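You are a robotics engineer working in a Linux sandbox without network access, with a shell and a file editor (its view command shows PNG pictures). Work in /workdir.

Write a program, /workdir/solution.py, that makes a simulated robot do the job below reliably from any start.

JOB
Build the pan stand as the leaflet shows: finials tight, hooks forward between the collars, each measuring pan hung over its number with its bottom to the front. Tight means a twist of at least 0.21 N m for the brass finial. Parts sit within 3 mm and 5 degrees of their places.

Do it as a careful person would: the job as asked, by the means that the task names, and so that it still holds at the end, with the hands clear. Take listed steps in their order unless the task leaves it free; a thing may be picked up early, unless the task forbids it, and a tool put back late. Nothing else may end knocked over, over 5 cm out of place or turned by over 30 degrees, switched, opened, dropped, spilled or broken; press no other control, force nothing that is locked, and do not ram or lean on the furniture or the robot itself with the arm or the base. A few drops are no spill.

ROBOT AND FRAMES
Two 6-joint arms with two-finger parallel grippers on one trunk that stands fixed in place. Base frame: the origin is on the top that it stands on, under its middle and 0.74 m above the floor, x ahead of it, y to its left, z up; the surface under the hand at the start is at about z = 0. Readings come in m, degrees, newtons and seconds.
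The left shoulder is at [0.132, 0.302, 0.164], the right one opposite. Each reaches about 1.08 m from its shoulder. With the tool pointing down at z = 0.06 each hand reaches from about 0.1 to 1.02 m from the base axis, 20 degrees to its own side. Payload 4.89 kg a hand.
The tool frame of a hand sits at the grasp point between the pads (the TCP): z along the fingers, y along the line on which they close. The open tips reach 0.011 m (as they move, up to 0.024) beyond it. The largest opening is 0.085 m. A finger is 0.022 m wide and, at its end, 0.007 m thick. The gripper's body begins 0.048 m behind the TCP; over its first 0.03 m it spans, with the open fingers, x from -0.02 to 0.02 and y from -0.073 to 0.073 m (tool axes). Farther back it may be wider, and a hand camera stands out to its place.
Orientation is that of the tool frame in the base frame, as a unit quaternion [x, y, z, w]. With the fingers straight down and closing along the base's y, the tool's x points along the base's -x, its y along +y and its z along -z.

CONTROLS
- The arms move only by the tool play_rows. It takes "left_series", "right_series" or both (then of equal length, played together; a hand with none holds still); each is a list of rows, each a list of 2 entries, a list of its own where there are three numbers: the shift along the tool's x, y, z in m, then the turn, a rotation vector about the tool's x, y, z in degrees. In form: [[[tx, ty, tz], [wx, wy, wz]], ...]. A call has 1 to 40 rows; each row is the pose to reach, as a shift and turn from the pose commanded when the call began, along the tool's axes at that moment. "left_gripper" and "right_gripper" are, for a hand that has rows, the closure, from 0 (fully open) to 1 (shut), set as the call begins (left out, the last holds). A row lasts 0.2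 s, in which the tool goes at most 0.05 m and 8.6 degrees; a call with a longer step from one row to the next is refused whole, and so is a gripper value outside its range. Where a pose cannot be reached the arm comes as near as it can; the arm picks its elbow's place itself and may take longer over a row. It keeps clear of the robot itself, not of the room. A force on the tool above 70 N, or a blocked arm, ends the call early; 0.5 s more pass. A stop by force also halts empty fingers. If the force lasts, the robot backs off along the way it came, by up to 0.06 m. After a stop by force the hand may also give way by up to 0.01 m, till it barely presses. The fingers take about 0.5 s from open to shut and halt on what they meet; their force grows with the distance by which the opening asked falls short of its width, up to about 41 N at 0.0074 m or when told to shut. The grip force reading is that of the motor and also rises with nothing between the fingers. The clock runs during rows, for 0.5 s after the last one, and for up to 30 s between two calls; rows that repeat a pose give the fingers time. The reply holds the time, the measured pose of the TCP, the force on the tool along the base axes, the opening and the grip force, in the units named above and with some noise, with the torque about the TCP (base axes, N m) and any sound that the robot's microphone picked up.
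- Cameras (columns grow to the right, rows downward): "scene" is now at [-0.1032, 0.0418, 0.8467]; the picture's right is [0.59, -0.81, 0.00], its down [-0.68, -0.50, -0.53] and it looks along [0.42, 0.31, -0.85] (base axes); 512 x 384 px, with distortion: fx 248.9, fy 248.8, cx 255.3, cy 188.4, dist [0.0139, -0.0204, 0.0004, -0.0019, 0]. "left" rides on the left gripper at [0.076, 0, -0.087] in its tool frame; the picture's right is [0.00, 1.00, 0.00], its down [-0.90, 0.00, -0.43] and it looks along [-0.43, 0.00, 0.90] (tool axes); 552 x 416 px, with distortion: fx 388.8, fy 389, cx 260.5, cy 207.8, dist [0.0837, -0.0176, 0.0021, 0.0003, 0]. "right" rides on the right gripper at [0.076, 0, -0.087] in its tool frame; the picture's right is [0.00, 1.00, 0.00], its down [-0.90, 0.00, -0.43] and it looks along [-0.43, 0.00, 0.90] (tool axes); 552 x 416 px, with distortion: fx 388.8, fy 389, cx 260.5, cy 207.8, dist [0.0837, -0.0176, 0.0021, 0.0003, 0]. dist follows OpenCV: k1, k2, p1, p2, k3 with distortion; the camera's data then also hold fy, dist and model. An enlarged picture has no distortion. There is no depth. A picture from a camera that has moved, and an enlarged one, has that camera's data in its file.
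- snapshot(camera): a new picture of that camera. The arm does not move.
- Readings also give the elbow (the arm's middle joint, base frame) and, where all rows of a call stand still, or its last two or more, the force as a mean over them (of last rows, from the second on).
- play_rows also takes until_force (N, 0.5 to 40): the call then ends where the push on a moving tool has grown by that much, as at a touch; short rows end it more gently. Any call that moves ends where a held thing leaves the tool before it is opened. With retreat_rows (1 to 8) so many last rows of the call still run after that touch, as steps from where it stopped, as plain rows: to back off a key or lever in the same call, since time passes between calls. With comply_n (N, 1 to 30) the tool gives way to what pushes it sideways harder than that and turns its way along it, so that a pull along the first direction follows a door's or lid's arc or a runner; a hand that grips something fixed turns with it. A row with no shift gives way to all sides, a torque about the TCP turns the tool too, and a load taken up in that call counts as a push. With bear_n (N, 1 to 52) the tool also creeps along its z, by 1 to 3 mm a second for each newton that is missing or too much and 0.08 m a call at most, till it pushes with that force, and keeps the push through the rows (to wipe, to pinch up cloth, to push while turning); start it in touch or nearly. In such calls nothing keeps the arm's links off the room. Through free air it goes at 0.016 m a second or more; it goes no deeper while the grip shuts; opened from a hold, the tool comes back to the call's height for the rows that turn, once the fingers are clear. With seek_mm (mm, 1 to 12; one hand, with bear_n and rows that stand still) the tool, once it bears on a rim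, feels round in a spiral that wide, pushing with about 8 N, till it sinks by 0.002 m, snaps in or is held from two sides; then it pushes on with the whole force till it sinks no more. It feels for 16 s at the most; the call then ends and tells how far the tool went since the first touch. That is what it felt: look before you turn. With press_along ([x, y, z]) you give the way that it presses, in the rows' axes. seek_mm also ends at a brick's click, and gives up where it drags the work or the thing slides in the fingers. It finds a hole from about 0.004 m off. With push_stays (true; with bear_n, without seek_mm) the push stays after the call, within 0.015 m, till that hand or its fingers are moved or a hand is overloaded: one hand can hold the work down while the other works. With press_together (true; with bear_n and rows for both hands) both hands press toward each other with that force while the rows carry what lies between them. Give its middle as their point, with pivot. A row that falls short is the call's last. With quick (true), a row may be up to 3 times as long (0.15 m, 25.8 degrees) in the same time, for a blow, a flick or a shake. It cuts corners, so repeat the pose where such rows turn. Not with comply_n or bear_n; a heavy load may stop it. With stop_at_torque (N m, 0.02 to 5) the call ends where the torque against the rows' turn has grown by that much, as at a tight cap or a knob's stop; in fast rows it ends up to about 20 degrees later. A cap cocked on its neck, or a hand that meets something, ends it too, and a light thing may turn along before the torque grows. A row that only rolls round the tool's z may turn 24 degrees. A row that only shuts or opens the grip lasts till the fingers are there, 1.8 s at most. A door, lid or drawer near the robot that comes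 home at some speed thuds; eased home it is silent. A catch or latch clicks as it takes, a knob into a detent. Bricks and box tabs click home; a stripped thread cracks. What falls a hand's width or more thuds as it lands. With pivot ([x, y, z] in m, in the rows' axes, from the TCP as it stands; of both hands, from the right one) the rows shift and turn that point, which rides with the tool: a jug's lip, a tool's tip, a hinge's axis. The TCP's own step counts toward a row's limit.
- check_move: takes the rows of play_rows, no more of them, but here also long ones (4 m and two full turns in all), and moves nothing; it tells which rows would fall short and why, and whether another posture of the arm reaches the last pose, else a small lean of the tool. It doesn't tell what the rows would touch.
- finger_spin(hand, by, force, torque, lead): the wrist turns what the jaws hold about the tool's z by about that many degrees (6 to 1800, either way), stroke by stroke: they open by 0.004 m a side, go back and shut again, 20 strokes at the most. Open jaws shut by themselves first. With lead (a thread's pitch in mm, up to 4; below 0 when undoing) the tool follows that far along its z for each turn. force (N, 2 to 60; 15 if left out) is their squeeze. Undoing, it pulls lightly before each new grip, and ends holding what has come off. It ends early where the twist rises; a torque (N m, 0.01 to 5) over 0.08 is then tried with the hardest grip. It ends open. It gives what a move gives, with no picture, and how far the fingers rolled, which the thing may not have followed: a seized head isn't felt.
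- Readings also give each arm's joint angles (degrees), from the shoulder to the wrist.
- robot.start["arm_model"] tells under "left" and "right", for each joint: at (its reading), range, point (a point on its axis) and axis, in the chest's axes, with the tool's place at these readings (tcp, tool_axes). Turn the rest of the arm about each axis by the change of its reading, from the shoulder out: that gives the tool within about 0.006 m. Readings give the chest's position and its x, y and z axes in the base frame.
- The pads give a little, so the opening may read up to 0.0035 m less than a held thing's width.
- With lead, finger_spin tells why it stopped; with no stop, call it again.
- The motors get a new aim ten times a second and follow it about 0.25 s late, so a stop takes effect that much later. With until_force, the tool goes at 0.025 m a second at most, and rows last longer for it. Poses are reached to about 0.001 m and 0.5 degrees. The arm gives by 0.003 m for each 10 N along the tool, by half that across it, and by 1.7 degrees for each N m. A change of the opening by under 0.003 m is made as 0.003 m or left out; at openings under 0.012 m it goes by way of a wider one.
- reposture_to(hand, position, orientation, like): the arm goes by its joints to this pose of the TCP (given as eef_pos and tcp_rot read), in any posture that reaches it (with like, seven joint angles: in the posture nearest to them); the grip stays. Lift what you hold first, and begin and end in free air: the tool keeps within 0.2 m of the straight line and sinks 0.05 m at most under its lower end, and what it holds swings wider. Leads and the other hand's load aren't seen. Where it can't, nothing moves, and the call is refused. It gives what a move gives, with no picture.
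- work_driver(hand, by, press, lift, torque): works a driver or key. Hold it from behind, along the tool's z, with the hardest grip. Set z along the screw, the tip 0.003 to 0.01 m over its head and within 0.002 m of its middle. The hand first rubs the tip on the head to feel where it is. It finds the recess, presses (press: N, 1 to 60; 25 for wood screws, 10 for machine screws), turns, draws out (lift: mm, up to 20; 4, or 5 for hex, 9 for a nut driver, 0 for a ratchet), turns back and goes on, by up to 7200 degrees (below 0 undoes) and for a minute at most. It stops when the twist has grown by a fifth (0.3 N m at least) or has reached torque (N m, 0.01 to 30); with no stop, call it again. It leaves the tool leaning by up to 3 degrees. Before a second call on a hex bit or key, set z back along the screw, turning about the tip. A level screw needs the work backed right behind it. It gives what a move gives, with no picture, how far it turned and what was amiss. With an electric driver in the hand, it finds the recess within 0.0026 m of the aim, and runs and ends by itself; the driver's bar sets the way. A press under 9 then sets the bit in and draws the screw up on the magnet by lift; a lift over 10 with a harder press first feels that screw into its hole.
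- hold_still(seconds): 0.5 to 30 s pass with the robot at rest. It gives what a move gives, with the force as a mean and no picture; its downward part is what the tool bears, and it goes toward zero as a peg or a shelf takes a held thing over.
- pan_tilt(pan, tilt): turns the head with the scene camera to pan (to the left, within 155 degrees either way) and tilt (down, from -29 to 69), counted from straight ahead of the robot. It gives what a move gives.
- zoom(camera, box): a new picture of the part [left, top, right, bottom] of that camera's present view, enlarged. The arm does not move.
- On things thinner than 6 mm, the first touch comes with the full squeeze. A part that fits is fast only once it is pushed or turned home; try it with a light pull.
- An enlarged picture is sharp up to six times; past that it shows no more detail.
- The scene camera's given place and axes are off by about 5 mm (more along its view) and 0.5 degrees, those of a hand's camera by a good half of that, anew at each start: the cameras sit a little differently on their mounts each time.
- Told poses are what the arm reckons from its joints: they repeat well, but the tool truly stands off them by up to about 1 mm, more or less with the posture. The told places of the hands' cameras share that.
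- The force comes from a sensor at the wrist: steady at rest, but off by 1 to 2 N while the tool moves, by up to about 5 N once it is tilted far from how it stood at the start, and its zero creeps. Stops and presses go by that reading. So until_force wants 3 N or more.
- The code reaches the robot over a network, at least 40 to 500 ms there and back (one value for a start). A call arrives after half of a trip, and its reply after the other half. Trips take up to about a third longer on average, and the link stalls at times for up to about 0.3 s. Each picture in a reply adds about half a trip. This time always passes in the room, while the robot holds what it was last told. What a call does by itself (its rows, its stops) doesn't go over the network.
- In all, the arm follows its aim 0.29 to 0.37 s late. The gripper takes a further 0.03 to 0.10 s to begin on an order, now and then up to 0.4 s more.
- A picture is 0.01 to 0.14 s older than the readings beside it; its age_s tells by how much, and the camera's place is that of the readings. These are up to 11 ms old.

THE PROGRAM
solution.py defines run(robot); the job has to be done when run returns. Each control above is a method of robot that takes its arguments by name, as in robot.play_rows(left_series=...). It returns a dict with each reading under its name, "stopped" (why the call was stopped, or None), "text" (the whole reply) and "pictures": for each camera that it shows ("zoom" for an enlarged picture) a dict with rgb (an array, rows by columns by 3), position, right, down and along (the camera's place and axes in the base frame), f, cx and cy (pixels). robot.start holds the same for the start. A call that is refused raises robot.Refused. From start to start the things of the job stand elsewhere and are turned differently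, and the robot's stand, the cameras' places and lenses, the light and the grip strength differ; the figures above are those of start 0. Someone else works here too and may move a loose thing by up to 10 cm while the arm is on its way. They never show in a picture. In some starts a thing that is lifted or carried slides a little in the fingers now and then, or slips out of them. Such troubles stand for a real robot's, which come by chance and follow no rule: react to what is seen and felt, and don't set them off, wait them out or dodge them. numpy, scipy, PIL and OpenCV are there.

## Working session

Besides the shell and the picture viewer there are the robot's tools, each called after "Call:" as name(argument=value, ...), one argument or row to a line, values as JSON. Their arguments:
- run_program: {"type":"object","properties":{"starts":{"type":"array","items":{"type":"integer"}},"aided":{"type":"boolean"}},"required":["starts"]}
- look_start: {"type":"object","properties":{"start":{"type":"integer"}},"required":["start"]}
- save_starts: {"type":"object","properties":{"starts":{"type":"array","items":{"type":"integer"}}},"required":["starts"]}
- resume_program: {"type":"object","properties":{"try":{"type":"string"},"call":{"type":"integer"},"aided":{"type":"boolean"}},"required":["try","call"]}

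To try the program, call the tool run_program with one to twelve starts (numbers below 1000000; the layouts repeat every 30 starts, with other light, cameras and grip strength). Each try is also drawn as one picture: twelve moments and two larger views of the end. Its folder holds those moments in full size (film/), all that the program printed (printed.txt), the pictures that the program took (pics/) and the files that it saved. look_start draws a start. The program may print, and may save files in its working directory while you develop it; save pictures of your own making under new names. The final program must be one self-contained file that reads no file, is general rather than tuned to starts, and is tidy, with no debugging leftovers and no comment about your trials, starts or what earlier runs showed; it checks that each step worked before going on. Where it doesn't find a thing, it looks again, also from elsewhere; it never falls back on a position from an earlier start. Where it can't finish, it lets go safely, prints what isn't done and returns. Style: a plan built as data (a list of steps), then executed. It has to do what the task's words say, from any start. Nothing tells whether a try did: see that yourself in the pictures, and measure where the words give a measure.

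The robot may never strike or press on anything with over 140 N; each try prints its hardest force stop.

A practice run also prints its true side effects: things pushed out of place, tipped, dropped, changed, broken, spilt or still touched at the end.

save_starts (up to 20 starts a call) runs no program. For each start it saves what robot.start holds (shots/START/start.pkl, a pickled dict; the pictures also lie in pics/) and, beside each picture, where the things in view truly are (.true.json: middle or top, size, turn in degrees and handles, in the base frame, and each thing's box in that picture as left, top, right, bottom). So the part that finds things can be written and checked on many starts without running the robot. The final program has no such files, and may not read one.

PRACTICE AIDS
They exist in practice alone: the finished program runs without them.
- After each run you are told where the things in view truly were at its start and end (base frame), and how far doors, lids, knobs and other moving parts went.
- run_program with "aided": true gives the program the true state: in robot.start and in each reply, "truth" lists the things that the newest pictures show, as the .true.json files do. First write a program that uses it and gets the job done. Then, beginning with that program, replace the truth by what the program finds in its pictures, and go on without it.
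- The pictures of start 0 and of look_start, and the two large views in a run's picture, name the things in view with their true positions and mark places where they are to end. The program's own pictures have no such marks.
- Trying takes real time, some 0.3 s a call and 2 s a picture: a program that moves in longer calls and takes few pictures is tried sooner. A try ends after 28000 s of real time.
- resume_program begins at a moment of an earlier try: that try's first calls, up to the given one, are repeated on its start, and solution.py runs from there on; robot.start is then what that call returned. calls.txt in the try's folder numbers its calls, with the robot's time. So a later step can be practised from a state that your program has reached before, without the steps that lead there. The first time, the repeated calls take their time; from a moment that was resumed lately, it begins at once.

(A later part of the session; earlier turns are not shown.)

```bash
cd /workdir; ls; ls dev | head -80; wc -l src/*; cat src/60_bench.py
```

```text
dev
pics
runs
shots
solution.py
src
start0
base0.py
base1.py
cam.py
case.py
clear.py
debug.py
dropstat.py
dry.py
dryall.sh
e1.py
e2.py
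e3.py
e4.py
e5.py
ed.py
explore1.py
fall.py
kin.py
layouts.py
lib.py
mk.py
mont.py
notes.sh
p1.py
p2.py
p3.py
p4.py
pairs.py
r1.py
r2.py
r3.py
r4.py
r5.py
r6.py
r7.py
railx.py
real.py
rec.sh
show.py
src_bak1
src_bak2
src_bak3
src_bak4
src_bak5
src_bak6
src_bak7
src_bak8
t.py
t2.py
t5.py
t6.py
t7.py
t8.py
t_fine.py
t_prec.py
t_survey.py
v1.py
v10.py
v11.py
v12.py
v13.py
v14.py
v2.py
v20.py
v3.py
v30.py
v31.py
v32.py
v33.py
v34.py
v35.py
v36.py
v4.py
v40.py
v41.py
v42.py
v43.py
v44.py
v45.py
v46.py
   105 src/10_geometry.py
   124 src/15_shapes.py
   109 src/20_kinematics.py
   170 src/30_motion.py
   226 src/40_vision.py
   139 src/50_parts.py
   204 src/60_bench.py
   139 src/65_finding.py
   452 src/70_handling.py
   432 src/80_job.py
  2100 total


# ---------------------------------------------------------------- knowing where things are

def camera_over(point, distance, lean=0.0, side=0.0, roll=0.0):
    """The tool pose whose camera looks at a point from above, leaning toward a side (degrees from +x)."""
    camera = Pose(point + distance * Z, turn(Z, roll) @ np.array([Y, X, -Z]).T)
    return camera.turned(turn(Z, side) @ Y, lean, point) @ CAMERA.inv()


class Bench:
    """The hand, its camera, and all that is known about the things on the table."""

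    def __init__(self, robot):
        self.robot, self.parts = robot, kit()
        self.foot, self.rail = self.parts['foot'], self.parts['rail']
        self.posts, self.hooks = ([part for part in self.parts.values() if part.shape is shape] for shape in (POST, HOOK))
        self.fixtures = [block([-900, -2000, -900], [900, 2000, 0]), block([-160, -40, 0], [0, 40, 900]),
                         block([-900, 0, 720], [100, 2000, 800])]
        self.wall = self.held = self.grip = None
        self.overviews, self.before, self.blocked, self.idle = [], [], [], []
        self.hand = Hand(robot, 'left', Pose([0.6, 0.15, 0.55], down(-25, -55)), self.obstacles)
        self.other = Hand(robot, 'right', Pose([0.48, -0.45, 0.33], down(0)), self.obstacles)
        self.lens = View(robot.start['pictures']['left'])
        self.mount = self.hand.pose.inv() @ self.lens.pose

    def obstacles(self, but=()):
        placed = [part for part in self.parts.values() if part.pose is not None and part not in (self.held, *but)]
        return self.fixtures + self.idle + [solid for part in placed for solid in part.solids()]

    def finger_room(self, tool, opening, but=()):
        """The gap round the fingers at a pose."""
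        obstacles, fingers = self.obstacles(but), finger_balls(opening)
        near = list(itertools.compress(obstacles, distances(obstacles, tool.p) < 0.14))
        return leeway(near + obstacles[:1], tool @ fingers[:, :3], fingers[:, 3])

    def room(self, tool, opening, but=()):
        """The room round the arm at a pose. The fingers may come closer than the rest."""
        q = self.hand.kin.solve(tool)
        if q is None or any(np.dot(tool.gap(other), [1, 0.0003]) < near for other, near in self.blocked):
            return -1.0
        return float(min(self.hand.kin.clearance(q, self.obstacles(but))[0], 0.008 + 2.5 * self.finger_room(tool, opening, but)))

    def look(self, at=None):
        """A picture from the hand's camera, enlarged round some points if they are given."""
        tool = self.hand.pose
        if at is None:
            picture = self.robot.snapshot(camera='left')['pictures']['left']
        else:
            pixels = self.lens.project(at, tool @ self.mount)
            low, high = pixels.min(0), pixels.max(0)
            half = self.lens.size / 2 * np.clip(((high - low + 24) / self.lens.size).max(), 0.25, 0.98)
            middle = np.clip((low + high) / 2, half, self.lens.size - half)
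            picture = self.robot.zoom(camera='left', box=np.r_[middle - half, middle + half].round().tolist())['pictures']['zoom']
        view = View(picture, tool @ self.mount, finger_screens(tool, self.hand.opening))
        view.tool = tool
        return view

    def look_from(self, tools, at=None):
        """A picture from the first of some tool poses that the arm can get to, with the fingers free to move, or None."""
        for tool in tools:
            if self.room(tool, self.hand.opening) > ROOM \
                    and all(self.finger_room(tool, opening) > 0.005 for opening in (0, 0.03, 0.06, FULL_OPENING)) \
                    and self.hand.route(tool):
                self.hand.go(tool, within=0.03)
                return self.look(at)
        return None

    def look_at(self, point, distance, roll=0.0):
        """A picture of a place, from as nearly above as the arm can get, or None."""
        leans = [(0, 0)] + list(itertools.product((15, 28, 42), (0, -45, -90, 45, 90, 180)))
        return self.look_from(camera_over(np.array(point, float), share * distance, *lean, roll + more)
                              for more in (0, 60, -60) for lean in leans for share in (1, 0.82))

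    def refit(self, part, views, slack=None, pivot=(0, 0, 0)):
        """Brings a part's pose up to date if the pictures show it about there. A pan's wall mirrors what
        it stands on and may show no edges."""
        pose = fit(views, part.shape, part.pose, slack or part.slack, frame=Pose(part.pose @ pivot))
        if part.score(views, pose) < part.enough * (0.68 if part.rivals else 1) or self.outdone(part, views, pose):
            return False
        part.pose = pose
        return True

    def floor(self, points):
        """The height of the foot, the board or the table under points."""
        slabs = [part.solids()[0] for part in self.parts.values() if not part.lies and part.pose is not None]
        under = distances(slabs, points * [1, 1, 0] + 0.006 * Z) < 0
        return (under.T * [slab.pose.p[2] + slab.half[2] for slab in slabs]).T.max(0)

    def outdone(self, part, views, pose):
        """Whether the same kind of part in another size fits a place better."""
        for other in part.rivals:
            guess = pose.shifted((other.levels[0] - part.levels[0]) * max(pose.R[2, 2], 0) * Z)
            if other.score(views, fit(views, other.shape, guess, part.slack, spreads=(0.4, 0, 0))) > part.score(views, pose):
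                return True
        return False

    def spot(self, part, views, centre, reach):
        """Searches pictures for a part within reach of a place."""
        twins = [other.pose.p for other in self.parts.values()
                 if other.shape is part.shape and other is not part and other.pose is not None]
        size = part.size + np.hypot(*part.middle[:2])
        scanners = [Scanner(views, Pose([*centre[:2], z]), reach, size, part.cell) for z in part.levels]
        guesses = [guess for scanner in scanners for _, guess in scanner.scan(part.shape, part.yaws, 4)]
        poses = [fit(views, part.shape, guess, part.slack, spreads=(0.4, 0, 0)) for guess in guesses]
        poses = [part.unshifted(views, pose) for pose in poses if all(np.linalg.norm(pose.p - twin) > 0.012 for twin in twins)
                 and (len(part.levels) == 1 or part is self.rail or abs(pose.p[2] - min(part.levels) - self.floor(pose.p)) < 0.008)]
        scores = np.array([part.score(views, pose) for pose in poses])
        for k in np.argsort(-scores):
            if scores[k] >= part.enough and not self.outdone(part, views, poses[k]):
                part.pose = poses[k]
                return True
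        return False

    def search(self, part, centre=None, reach=0.15):
        """Looks for a part round a place (its last one if none is given), from one side after another."""
        centre = np.array([*(part.pose.p if centre is None else centre)[:2], part.levels[0] + part.top])
        distance = 0.42 - centre[2] if part.cell > 0.001 else 0.2
        for offset in ((0.04, 0, 0), (0.12, 0, 0), (0.02, 0.11, 0), (0.02, -0.11, 0), (-0.06, 0, 0)):
            view = self.look_at(centre + np.array(offset) * distance / 0.4, distance)
            if view and self.spot(part, [view], centre, reach):
                return view
        raise Trouble('the %s is not to be seen' % part.name)

    def park_right_arm(self):
        if self.other.line(self.other.home, 0.16):
            raise Trouble('the right arm is still in the way')
        self.idle = self.other.solids()

    def change_hands(self):
        """Parks the hand at work and lets the other one take over."""
        self.hand.go(self.hand.home, opening=FULL_OPENING)
        self.hand, self.other, self.idle = self.other, self.hand, self.hand.solids()

    def find_wall(self):
        """The wall behind the robot meets the table in a dark line."""
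        xs, ys = np.arange(-0.42, -0.16, 0.002), np.arange(-0.55, -0.1, 0.005)
        grid = np.stack([*np.meshgrid(xs, ys, indexing='ij'), np.zeros((len(xs), len(ys)))], -1)
        for pan in (-110, -125, -95):
            self.robot.pan_tilt(pan=pan, tilt=69)
            view = View(self.robot.snapshot(camera='scene')['pictures']['scene'])
            shade = np.median(view.sample(view.rgb, view.project(grid)).mean(2), axis=1)
            dip = 1 - shade[7:-7] / np.minimum(shade[:-14], shade[14:])
            if dip.max() > 0.1:
                self.wall = xs[7 + dip.argmax()] + 0.004
                self.fixtures.append(block([-900, -2000, 0], [self.wall * 1000, 2000, 2000]))
                self.robot.pan_tilt(pan=32, tilt=52)
                return
        raise Trouble('the wall behind the arm is not to be seen')

    def survey(self):
        """Finds the boards and the foot, and on the boards the parts."""
        parts, x = self.parts, self.wall + 0.63
        views = [view for view in (self.look_at([x, y, 0], 0.42) for y in (0.4, 0.14)) if view]
        self.find(parts['hook board'], views, [x, 0.12], 0.2)
        board = parts['hook board']
        for k, y in enumerate((0.05, -0.05), 1):
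            parts['post %d' % k].rest(board, Pose([-0.1, y, 0.012]))
        for k, y in enumerate((-0.072, -0.024, 0.024, 0.072), 1):
            parts['hook %d' % k].rest(board, Pose([0, y, 0.075]))
        for k, y in enumerate((-0.05, 0.05), 1):
            self.find(parts['finial %d' % k], views, board.pose @ [0.095, y, 0], 0.05)
        views += [view for view in (self.look_at(p, 0.42) for p in ([x + 0.1, 0.5, 0], [x, 0.8, 0])) if view]
        self.find(self.foot, views, [x - 0.08, 0.47], (0.16, 0.22))
        self.find(self.rail, views, [x + 0.08, 0.5], (0.15, 0.22))
        self.find(parts['rail board'], views, [x + 0.08, self.foot.pose.p[1]], (0.1, 0.12))
        self.find(parts['pan board'], views, [x, 0.82], 0.2)
        board = parts['pan board'].pose
        edge = [board.p[0] - 0.205, 0.54, 0]
        self.fixtures += [block([-120, 0, 0], [0, 1000, 300]).placed(Pose(edge, turn(Y, -25))),
                          block([-600, 0, 0], [-125, 1000, 272]).placed(Pose(edge))]
        for name in PANS:
            self.spot(parts[name], views, board.p, (0.22, 0.18))
        self.overviews = views

    def find(self, part, views, centre, reach):
        if not self.spot(part, views, centre, reach):
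            self.search(part, centre, np.add(reach, 0.08))

    def calibrate(self):
        """Learns how the camera really sits on the hand, from pictures of a socket with the hand rolled."""
        for y in (-0.16, 0.16, -0.16):
            place = self.foot.pose @ [0.05, 0.62 * y, 0]
            place[0] = max(place[0], self.wall + 0.6)
            stances = [(0.25, -10), (0.25, 110), (0.15, 140), (0.15, 30), (0.15, -80), (0.25, -130)]
            views = [self.look_from(Pose(place + (z + up) * Z + out * X, down(yaw)) for up in (0, 0.05) for out in (0, 0.05))
                     for z, yaw in stances]
            views = [view for view in views if view]
            if len(views) < 4:
                continue
            every, pose = views + self.overviews, self.foot.pose
            pose = fit(every, FOOT, pose.levelled(), [5, 5, 0, 0, 0, 1], [3, 3, 6, 0.4, 0.4, 0.4], (1, 0.5, 0.2))
            pose = fit(every, FOOT_MARKS, pose, [3, 3, 0, 0, 0, 1], [3, 3, 3, 0.4, 0.4, 0.4], (0.1, 0, 0))
            if min(support([view], FOOT_MARKS, pose) for view in views) > 0.4:
                self.mount, self.foot.pose = views[0].tool.inv() @ views[0].pose, pose
                for name, part in self.parts.items():
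                    if 'board' in name:
                        part.pose = part.pose.levelled()
                        self.refit(part, self.overviews, self.foot.slack)
                    elif part.base is None and part.pose is not None and part is not self.foot:
                        self.refit(part, self.overviews)
                return
            self.overviews = [self.search(self.foot)]
        raise Trouble('the pictures of the foot do not agree')
```

```bash
cd /workdir; cat src/80_job.py
```

```text
# ---------------------------------------------------------------- the steps

TRIES = 6
SWAY = (4, 3, 0, 0, 0, 0.7)
TIGHT = 0.3
PITCH = 1.25
PECKS = sorted((0.0012 * np.array([i + j / 2, 0.866 * j, 0]) for i in range(-3, 4) for j in range(-3, 4) if abs(i + j) < 4),
               key=lambda offset: round(np.hypot(offset[0], 1.05 * offset[1]), 5))


def grips_from(points, yaws, tilts, openings):
    return [(Pose(point, down(yaw, tilt)), opening)
            for tilt in tilts for yaw in yaws for point in points for opening in openings]


def apart(first, here, second, there):
    """The gap, seen from above, between the main bodies of two parts at two poses; below 0 they overlap."""
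    bodies = [(part.solids()[0].half[:2], pose.levelled()) for part, pose in ((first, here), (second, there))]
    gaps = []
    for (size, pose), (other_size, other) in (bodies, bodies[::-1]):
        seen = pose.inv() @ other
        gaps += list(np.abs(seen.p[:2]) - np.abs(seen.R[:2, :2]) @ other_size - size)
    return max(gaps)


class Builder(Handler):

    def stand(self, foot):
        """The finished stand's posts and rail, on a foot."""
        solids = [block([-10, y - 10, 0], [10, y + 10, 245]) for y in SOCKETS] + [block([-10, -172, 222], [12, 172, 238])]
        return [solid.placed(foot) for solid in solids]

    def choose_site(self):
        """Where the foot has to stand for the arm to get at all of the stand. If need be, the rail's board gives way."""
        kin, here = self.hand.kin, self.foot.pose
        boards = [self.parts[name] for name in ('rail board', 'hook board', 'pan board')]
        tools = [Pose([0, y, z], down(0)) for y in (-0.16, -0.1, 0, 0.1, 0.16) for z in (0.26, 0.3)]
        sweep = [kin.solve(Pose(kin.points[0] + turn(Z, a) @ [0.45, 0, 0.13], down(a))) for a in range(-40, 70, 6)]

        def arm_room(foot):
            q = [kin.solve(foot @ tool) for tool in tools]
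            if any(angles is None for angles in q):
                return -1
            return min(kin.clearance(q, self.fixtures).min(), kin.clearance(sweep, self.stand(foot)).min(), 0.025)

        def merit(foot):
            shift = max(np.linalg.norm((foot @ [0, y, 0] - here @ [0, y, 0]) * [1, 5, 0]) for y in (-0.16, 0.16))
            gaps = np.minimum([apart(self.foot, foot, board, board.pose) for board in boards], 0.008)
            return arm_room(foot) + gaps @ [regard, 2, 2] - 0.03 * shift

        self.site = here
        for regard in (2, 0.15):
            for scale in (2, 2, 1, 1, 0.5, 0.5):
                steps = itertools.product((0, 0.015, -0.015), (0, 0.006, -0.006), (0, 2, -2))
                self.site = max((flat(self.site.p + scale * np.array([x, y, 0]), self.site.yaw + scale * yaw)
                                 for x, y, yaw in steps), key=merit)
            if arm_room(self.site) > 0.016:
                break

    def clear_site(self):
        """Moves the rail's board a little and lays the rail on it, if they are where the foot has to go."""
        board, rail = self.parts['rail board'], self.rail
        if rail.pose is None:
            self.lay_rail()
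        if apart(self.foot, self.site, board, board.pose) < 0.004:
            steps = sorted(itertools.product(np.arange(0, 0.036, 0.005), range(-21, 22, 3)), key=lambda s: np.hypot(s[0] / 0.05, s[1] / 30))
            goal = max((flat(board.pose.p + x * X, board.pose.yaw + yaw) for x, yaw in steps),
                       key=lambda goal: min(apart(self.foot, self.site, board, goal), 0.01))
            if np.abs((board.pose.inv() @ rail.pose @ [[0, -0.07, 0], [0, 0.07, 0]])[:, 0]).max() > 0.02:
                self.study_rail()
                self.lay_rail()
            rail.rest(board, board.pose.inv() @ rail.pose)
            grips = grips_from([[0, y, 0.0205] for y in (0, -0.03, 0.03)], (90, -90), [0], [FULL_OPENING])
            self.drag(board, grips, 0.066, lambda: goal)
            rail.rest(None, rail.pose)
            self.search(rail)
        if apart(self.foot, self.site, rail, rail.pose) < 0.012:
            self.study_rail()
            self.lay_rail()

    def lay_rail(self):
        """Lays the rail on its board."""
        rail, board = self.rail, self.parts['rail board']
        self.look_round()
        for _ in range(4):
            if rail.pose is None:
                self.locate(rail)
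            if np.abs((board.pose.inv() @ rail.pose @ [[0, -0.07, 0], [0, 0.07, 0]])[:, 0]).max() < 0.004:
                return
            self.rearrange(rail, lambda pose: True)
        raise Trouble('the rail is not on its board')

    def slide_foot(self, free):
        """Draws the foot to its site by those of its sockets that are empty."""
        foot = self.foot

        def goal():
            socket, other, there = foot.pose @ [0, y, 0], foot.pose @ [0, -y, 0], self.site @ [0, y, 0]
            swing = np.degrees(np.arctan2(np.cross(socket - other, there - other)[2], (socket - other) @ (there - other)))
            return foot.pose.turned(Z, swing, socket).shifted((there - socket) * [1, 1, 0])

        for _ in range(5):
            off = {y: np.linalg.norm((self.site @ [0, y, 0] - foot.pose @ [0, y, 0]) * [1, 0.5, 0]) for y in free}
            for y in sorted(free, key=lambda y: -off[y]):
                grips = grips_from([[0.002, y, 0.054]], [0], (30, 36, 24, 42), [0.05])
                if off[y] > 0.006 and self.choose(foot, grips):
                    break
            else:
                return
            self.drag(foot, grips, 0.028, goal)

    def insert(self, seat, rim, force):
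        """Lowers the held part into a seat. Where it stands on the rim, it is lifted and tried a little aside."""
        for offset in PECKS[:7]:
            self.put(seat.shifted(offset + (rim + 0.004) * Z), until_force=force)
            if self.lower(seat.shifted(offset), force) < 0.004:
                return
            self.put(seat.shifted(offset + (rim + 0.004) * Z))
        self.put(seat.shifted((rim + 0.03) * Z))
        raise Trouble('the %s does not go into its place' % self.held.name)

    def landed(self, part, base, seat, point=(0, 0, 0), within=0.005):
        """Finds a part if it is lost, and tells whether it has come to rest in its seat."""
        if part.pose is None:
            self.locate(part)
        local = base.pose.inv() @ part.pose
        if self.held is part or np.linalg.norm(local @ point - seat @ point) > within \
                or min(seat.gap(local @ Pose(R=like))[1] for like in part.likes) > 20:
            return False
        part.rest(base, seat)
        return True

    def set_post(self, name, y):
        """Stands a post in the socket at y along the foot."""
        post, foot = self.parts[name], self.foot
        seat = Pose([0, y, FLOOR])
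        grips = grips_from([[0, 0, 0.187]], [0], (25, 31, 19, 37), [0.04])
        grips += [(Pose([0, 0, 0.118], down(0, tilt)) @ Pose([0, 0, -back]), 0.034) for back in (0.022, 0.025) for tilt in (60, 52, 68)]
        if self.landed(post, foot, seat):
            return
        self.take(post, lambda: grips, 0.016, [foot.pose @ seat, foot.pose @ seat.shifted(0.075 * Z)], lift=0.075)
        over = foot.pose @ seat.shifted(0.07 * Z)
        views = self.inspect([over @ Pose([0.012, -0.2 * y, 0.004]), over], (3, 0.4, 3, 0.3, 3, 0.3),
                             [[-0.045, -0.045, -0.03], [0.045, 0.045, 0]], (0.008, 0.016, 0.024, 0.032, 0.04))
        foot.pose = fit(views, FOOT_MARKS, foot.pose, [2, 2, 0, 0, 0, 0.5])
        self.put(over)
        self.insert(foot.pose @ seat, 0.026, 15)
        self.let_go(0.04)
        self.confirm(post, foot, seat)

    def confirm(self, part, base, seat, slack=None, point=(0, 0, 0), within=0.006):
        """Makes sure that a part, or a point of it, has stayed where it was let go."""
        for lean in (None, 30, 50):
            part.rest(base, seat)
            view = self.look() if lean is None else self.look_from(
                camera_over(part.pose.p + part.top * Z, 0.2, lean, side) for side in (0, -45, 45))
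            if view and self.refit(part, [view], slack, point) and np.linalg.norm(part.local @ point - seat @ point) < within:
                return
        part.lose()
        raise Trouble('the %s has not stayed in its place' % part.name)

    def study_rail(self):
        """Finds out how the rail is rolled; afterwards its z runs along the holes."""
        rail = self.rail
        yaw = wrap(rail.pose.yaw, 180)
        views = []
        for leans in ((0, 8, 16), (32, 40, -30)):
            view = self.look_from(camera_over(rail.pose.p, 0.33, lean, yaw, yaw) for lean in leans)
            if view:
                ends = [rail.pose @ [[-0.04, y - 0.05, 0], [0.04, y + 0.05, 0]] for y in (-0.14, 0.14)]
                views += [view] + [self.look(end) for end in ends]
        pose = fit(views, BAR, flat(rail.pose.p, yaw), (6, 6, 6, 2, 18, 2), spreads=(1, 0.5, 0.2, 0, 0))
        pose = fit(views, BAR, rail.unshifted(views, pose), (1, 1, 1, 0.3, 3, 0.3), spreads=(0.3, 0, 0))
        rolls = [pose, pose.nudged([0, 0, 0, 0, -90, 0])]
        holes = [support(views, HOLES, pose) for pose in rolls]
        print('   rail', round(support(views, BAR, pose), 2), pose, holes)
        if support(views, BAR, pose) < rail.enough or max(holes) < 1.5 * min(holes):
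            rail.origin = rail.pose
            rail.lose()
            raise Trouble('the holes of the rail are not to be made out')
        rail.pose = rolls[int(np.argmax(holes))]

    def rail_grips(self):
        side = Pose(R=turn(Y, 90 * (self.rail.pose.R[2, 0] > 0.7)))
        grips = grips_from([[0, 0, 0.0178], [0, 0, 0.02]], (90, -90), (15, 25, 0, -15, 35), (0.032, 0.025))
        return [(side @ grip, opening) for grip, opening in grips]

    def find_stud(self, post):
        """Measures how a post leans and returns the pictures of its top."""
        top = post.pose @ [0, 0, 0.21]
        view = self.look_from(Pose(top + [x, 0, 0.06], down(0, tilt)) for x, tilt in ((0.025, 25), (0.04, 30), (0.06, 35)))
        post.rest(self.foot, Pose([0, np.copysign(0.16, post.local.p[1]), FLOOR]))
        if view:
            views, fingers = [view, self.look(top + [[-0.02, -0.02, 0], [0.02, 0.02, 0]])], view.screens
            view.screens = views[1].screens = fingers + (self.rail.solids() if self.rail.base else [])
            if self.refit(post, views, (0.2, 0.2, 0, 1, 1, 1)):
                view.screens = views[1].screens = fingers
                return views
        raise Trouble('the %s is not in its socket' % post.name)

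    def rail_is_on(self):
        """Looks at both studs and tells whether they come through the holes of the rail."""
        rail, views = self.rail, [view for post in self.posts for view in self.find_stud(post)]
        if rail.base is None or not self.refit(rail, views, (4, 3, 0, 0, 0, 1.5)):
            return False
        studs = np.array([rail.pose.inv() @ post.pose @ [0, 0, 0.207] for post in self.posts])
        print('   studs', np.round(studs * 1000, 1).tolist())
        return np.abs(np.abs(studs[:, :2]) - [0, 0.16]).max() < 0.0045

    def set_rail(self):
        """Lowers the rail onto the studs. If an end comes down on a tip, the rail tips over to the other end, whose
        post has play enough to follow while the first end is tried a little aside."""
        hand, rail, foot = self.hand, self.rail, self.foot
        seat = foot.pose @ Pose([0, 0, FLOOR + 0.207])
        over = seat.shifted(0.045 * Z)
        if self.held is not rail:
            if rail.pose is None and not self.landed(rail, foot, foot.pose.inv() @ seat, within=0.012):
                self.lay_rail()
            if self.rail_is_on():
                return
            if rail.base is None:
                self.study_rail()
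        self.take(rail, self.rail_grips, 0.014, [seat, over], slack=(8, 8, 1, 0.15, 0.15, 0.4))
        self.inspect([over @ Pose([0.015, 0.01, 0.005]), over], (3, 0.4, 1.5, 0.3, 0, 0.3))
        # Its rounded edges make the rail look a little farther from the camera than it is.
        self.grip = self.grip.shifted(0.0014 * unit(self.mount.p - self.grip.p))
        a, b = (post.pose @ [0, 0, 0.222] for post in self.posts)
        level = flat([*(a + b)[:2] / 2, seat.p[2]], np.degrees(np.arctan2(a[0] - b[0], b[1] - a[1])))
        pose, axis, height = level, level.R[:, 0], 0.026
        for offset in PECKS:
            self.put(pose.shifted(offset + height * Z))
            idle = hand.torque
            stopped = pose is level and self.put(pose.shifted(offset + 0.014 * Z), 0.015, until_force=7)
            tipping = (hand.torque - idle) @ axis
            short = 0.022 if stopped else self.lower(pose.shifted(offset), 8)
            print('   peck', offset * 1000, round(tipping, 2), round(short * 1000, 1), hand.force)
            if short < 0.005:
                break
            if short < 0.016 and pose is level:
                pose = level.turned(axis, 3.5 * np.sign(tipping))
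                self.put(pose.shifted(offset + (short + 0.001) * Z))
            height = short + 0.005
            self.put(pose.shifted(offset + height * Z))
        else:
            self.put(pose.shifted(0.045 * Z))
            raise Trouble('the rail does not go onto the studs')
        if offset.any():
            self.put(level.shifted(0.003 * Z), 0.01)
            self.lower(level, 8)
        self.let_go(0.03)
        self.confirm(rail, foot, foot.pose.inv() @ seat, SWAY, within=0.012)
        if not self.rail_is_on():
            raise Trouble('a stud does not come through the rail')

    def start_finial(self, finial, post, grips):
        """Sets a finial on the tip of a stud."""
        if self.held is not finial:
            self.find_stud(post)
        tip = flat(post.pose @ [0, 0, 0.222])
        over = tip.shifted(0.014 * Z)
        self.take(finial, lambda: grips, 0.028, [tip.shifted(-0.008 * Z), tip.shifted(0.03 * Z)])
        self.inspect([over @ Pose([0.025, 0.012, 0.005]), over], (3, 0.4, 1.5, 0.3, 0.5, 0.3),
                     [[-0.025, -0.025, 0], [0.025, 0.025, 0.02]])
        self.put(tip.shifted(0.004 * Z), until_force=5)
        short = self.lower(tip.shifted(-0.002 * Z), 5)
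        print('   short', short, self.hand.force)
        if abs(short) > 0.004:
            self.put(over)
            raise Trouble('the %s does not meet its stud' % finial.name)

    def spin(self, by):
        """Turns what is between the fingers along the thread and tells whether it has become tight."""
        hand = self.hand
        reply = hand.read(self.robot.finger_spin(hand='left', by=by, force=15, torque=TIGHT, lead=float(np.copysign(PITCH, by))))
        hand.aim = hand.pose
        return 'twist' in (reply['stopped'] or '')

    def set_finial(self, name, post):
        """Screws a finial down on a stud."""
        hand, finial, post = self.hand, self.parts[name], self.parts[post]
        grips = grips_from([[0, 0, 0.0262]], (0, 45, -45, 90, -90), [0], [0.05])
        seat = Pose([0, 0, 0.214])
        if self.landed(finial, post, seat, within=0.012):
            self.reach(finial, lambda: grips, slack=(2, 2, 4, 0, 0, 0))
        else:
            self.start_finial(finial, post, grips)
        home = self.foot.pose @ (post.local.p + seat.p + grips[0][0].p)
        for _ in range(6):
            tight = self.spin(1200)
            print('   spun', hand.pose.p - home, hand.force)
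            if tight or hand.pose.p[2] < home[2] - 0.005:
                break
            hand.line(Pose([*home[:2], hand.aim.p[2]], hand.aim.R), 0.02)
        if tight and hand.pose.p[2] > home[2] + 0.003:
            self.spin(-1800)
            tight = False
        self.let_go(0.045, 0.04)
        self.confirm(finial, post, seat, (2, 2, 3, 0, 0, 0))
        if not tight:
            raise Trouble('the %s is not tight' % name)

    def set_hook(self, y):
        """Lowers a hook between two collars. It is held by the fingers' corners, which fit between them too."""
        rail, seat = self.rail, Pose([0, y, 0.0092])
        grips = [(Pose(R=down(yaw, tilt)) @ Pose([0.0022, 0, -0.0165]), 0.032) for tilt in (35, 28) for yaw in (90, -90)]
        goals = [rail.pose @ seat, rail.pose @ seat.shifted(0.04 * Z)]
        spare = sorted((hook for hook in self.hooks[::-1] if hook.base is not rail),
                       key=lambda hook: (hook.tries // TRIES, hook.pose is not None))
        hook = self.held or next((hook for hook in spare if hook.tries < TRIES
                                  and (hook.pose is None or self.choose(hook, grips, goals, [rail]))), spare[0])
        hook.tries += 1
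        if self.landed(hook, rail, seat):
            return
        self.take(hook, lambda: grips, 0.019, goals, [rail], lift=0.04)
        over = rail.pose @ seat.shifted([0.002, 0, 0.034])
        views = self.inspect([over @ Pose([0.018, 0.01, 0.004]), over], None, [[-0.025, -0.02, 0], [0.04, 0.02, -0.05]])
        if not self.refit(rail, views, SWAY):
            raise Trouble('the rail is not to be seen under the hook')
        self.set_down(rail.pose @ seat)
        self.let_go(0.032)
        self.refit(rail, [self.look()], SWAY)
        self.confirm(hook, rail, seat, (1, 3, 2, 1, 2, 2))

    def find_pans(self):
        for name in PANS:
            if self.parts[name].pose is None:
                self.search(self.parts[name], self.parts['pan board'].pose.p, (0.26, 0.22))

    def hang_pan(self, name, y):
        hand, pan, rail = self.hand, self.parts[name], self.rail
        hook = next((hook for hook in self.hooks if hook.base is rail and abs(hook.local.p[1] - y) < 0.01), None)
        if hook is None:
            raise Trouble('there is no hook for it')
        radius, depth = np.array(PANS[name]) / 1000
        ring = np.array([radius + HANDLE / 1000, 0, 0.0015 - depth])
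        low, tip = WIRE[2:] / 1000
        way = unit(tip - low)

        def hung(point, lean):
            R = turn(Y, -lean) @ np.array([Z, -Y, X]).T
            return hook.pose @ Pose(point - R @ ring, R)

        hanging = hook.pose.inv() @ hung(low - [0.0035, 0, 0.0035], -370 * depth)
        if self.landed(pan, hook, hanging, ring, 0.008):
            return
        if self.held is not pan:
            view = self.look_from(camera_over(hook.pose @ low, 0.17, lean, rail.pose.yaw, rail.pose.yaw) for lean in (45, 55, 35))
            views = view and [view, self.look(hook.pose @ [[0, -0.04, 0.01], [0.04, 0.04, -0.055]])]
            if not (view and self.refit(rail, views, SWAY) and self.refit(hook, views, (0.3, 2, 0.3, 1, 2, 2))):
                raise Trouble('the %s is not to be seen on the rail' % hook.name)
            print('   seen', hook.local)
        grips = [(Pose([0, 0, 0.015 - depth], down(yaw, tilt)) @ Pose((0.007 - finger_tip(2 * radius)) * Z), 2 * radius + 0.018)
                 for tilt in (12, 0, 24, -12) for yaw in (150, -150, 130, -130, 170, -170, 110, -110)]
        self.take(pan, lambda: grips, 2 * radius, [hook.pose @ hanging, hung(tip + 0.02 * way, 12)], [hook])
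        print('   width', hand.opening)
        before = hung(tip + 0.015 * way, 12)
        self.inspect([before.shifted([0.025, 0.012, 0.012]), before], (3, 0.4, 2, 1.5, 3, 1.5),
                     ring + [[-0.03, -0.03, 0], [0.03, 0.03, 0]])
        threading = [hung(tip + 0.005 * way, 12), hung(tip - 0.008 * way, 12), hung(low + 0.001 * way, 5), hung(low, -8)]
        seat = hung(low - 0.004 * Z, -8)
        passed = list(itertools.takewhile(lambda pose: not self.put(pose, 0.02, until_force=5), threading))
        short = self.lower(seat, 4) if len(passed) > 2 else 1
        print('   short', short, hand.force)
        if not -0.003 < short < 0.0055:
            for pose in passed[::-1] + [before]:
                self.put(pose, 0.02)
            raise Trouble('the ring of the %s does not go over the wire' % name)
        self.let_go(2 * radius + 0.014)
        self.confirm(pan, hook, hanging, (2, 2, 2, 3, 4, 4), ring)

    def withdraw(self):
        """Sets down what is still held and takes the open hand well away from the stand."""
        if self.held:
            self.put_back()
        here = self.hand.pose
        for x, z in ((0.58, 0.33), (0.58, 0.26), (0.5, 0.36)):
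            away = Pose([x, here.p[1], z], down(0))
            if self.hand.route(away, FULL_OPENING):
                return self.hand.go(away, opening=FULL_OPENING)


def attempt(builder, name, step, *arguments):
    try:
        step(*arguments)
        return True
    except (Trouble, builder.robot.Refused) as trouble:
        print('%s: %s' % (name, trouble))
        if isinstance(trouble, Slipped):
            builder.forget()
        return False


def execute(builder, plan):
    """Tries each step several times; after every second try, what is still held is put back."""
    undone = []
    for k, (name, needed, *action) in enumerate(plan):
        for count in range(TRIES):
            if attempt(builder, name, *action):
                break
            if builder.held and count % 2:
                attempt(builder, 'putting back', builder.put_back)
        else:
            undone += [name for name, *_ in plan[k:None if needed else k + 1]]
            if needed:
                break
    attempt(builder, 'withdrawing', builder.withdraw)
    print('Not done: ' + ', '.join(undone) if undone else 'The pan stand is built.')


def run(robot):
    builder = Builder(robot)
    look = ('looking round', False, builder.look_round)
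    # Each step: its name, whether all that follow depend on it, the action and its arguments.
    plan = [('clearing the way', True, builder.park_right_arm),
            ('finding the wall', True, builder.find_wall),
            ('finding the parts', True, builder.survey),
            ('calibrating the camera', True, builder.calibrate),
            ('choosing a site', True, builder.choose_site),
            ('clearing the site', True, builder.clear_site),
            ('foot', True, builder.slide_foot, (-0.16, 0.16)), look,
            ('post 1', True, builder.set_post, 'post 1', -0.16),
            ('foot', True, builder.slide_foot, (0.16,)), look,
            ('post 2', True, builder.set_post, 'post 2', 0.16), look,
            ('rail', True, builder.set_rail), look,
            ('finial 1', False, builder.set_finial, 'finial 1', 'post 1'),
            ('finial 2', False, builder.set_finial, 'finial 2', 'post 2'), look]
    plan += [('hook %d' % k, False, builder.set_hook, y / 1000) for k, y in enumerate(SEATS, 1)]
    plan += [('finding the pans', False, builder.find_pans), look]
    plan += [(name, False, builder.hang_pan, name, y / 1000) for name, y in zip(PANS, SEATS)]
    execute(builder, plan)
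```

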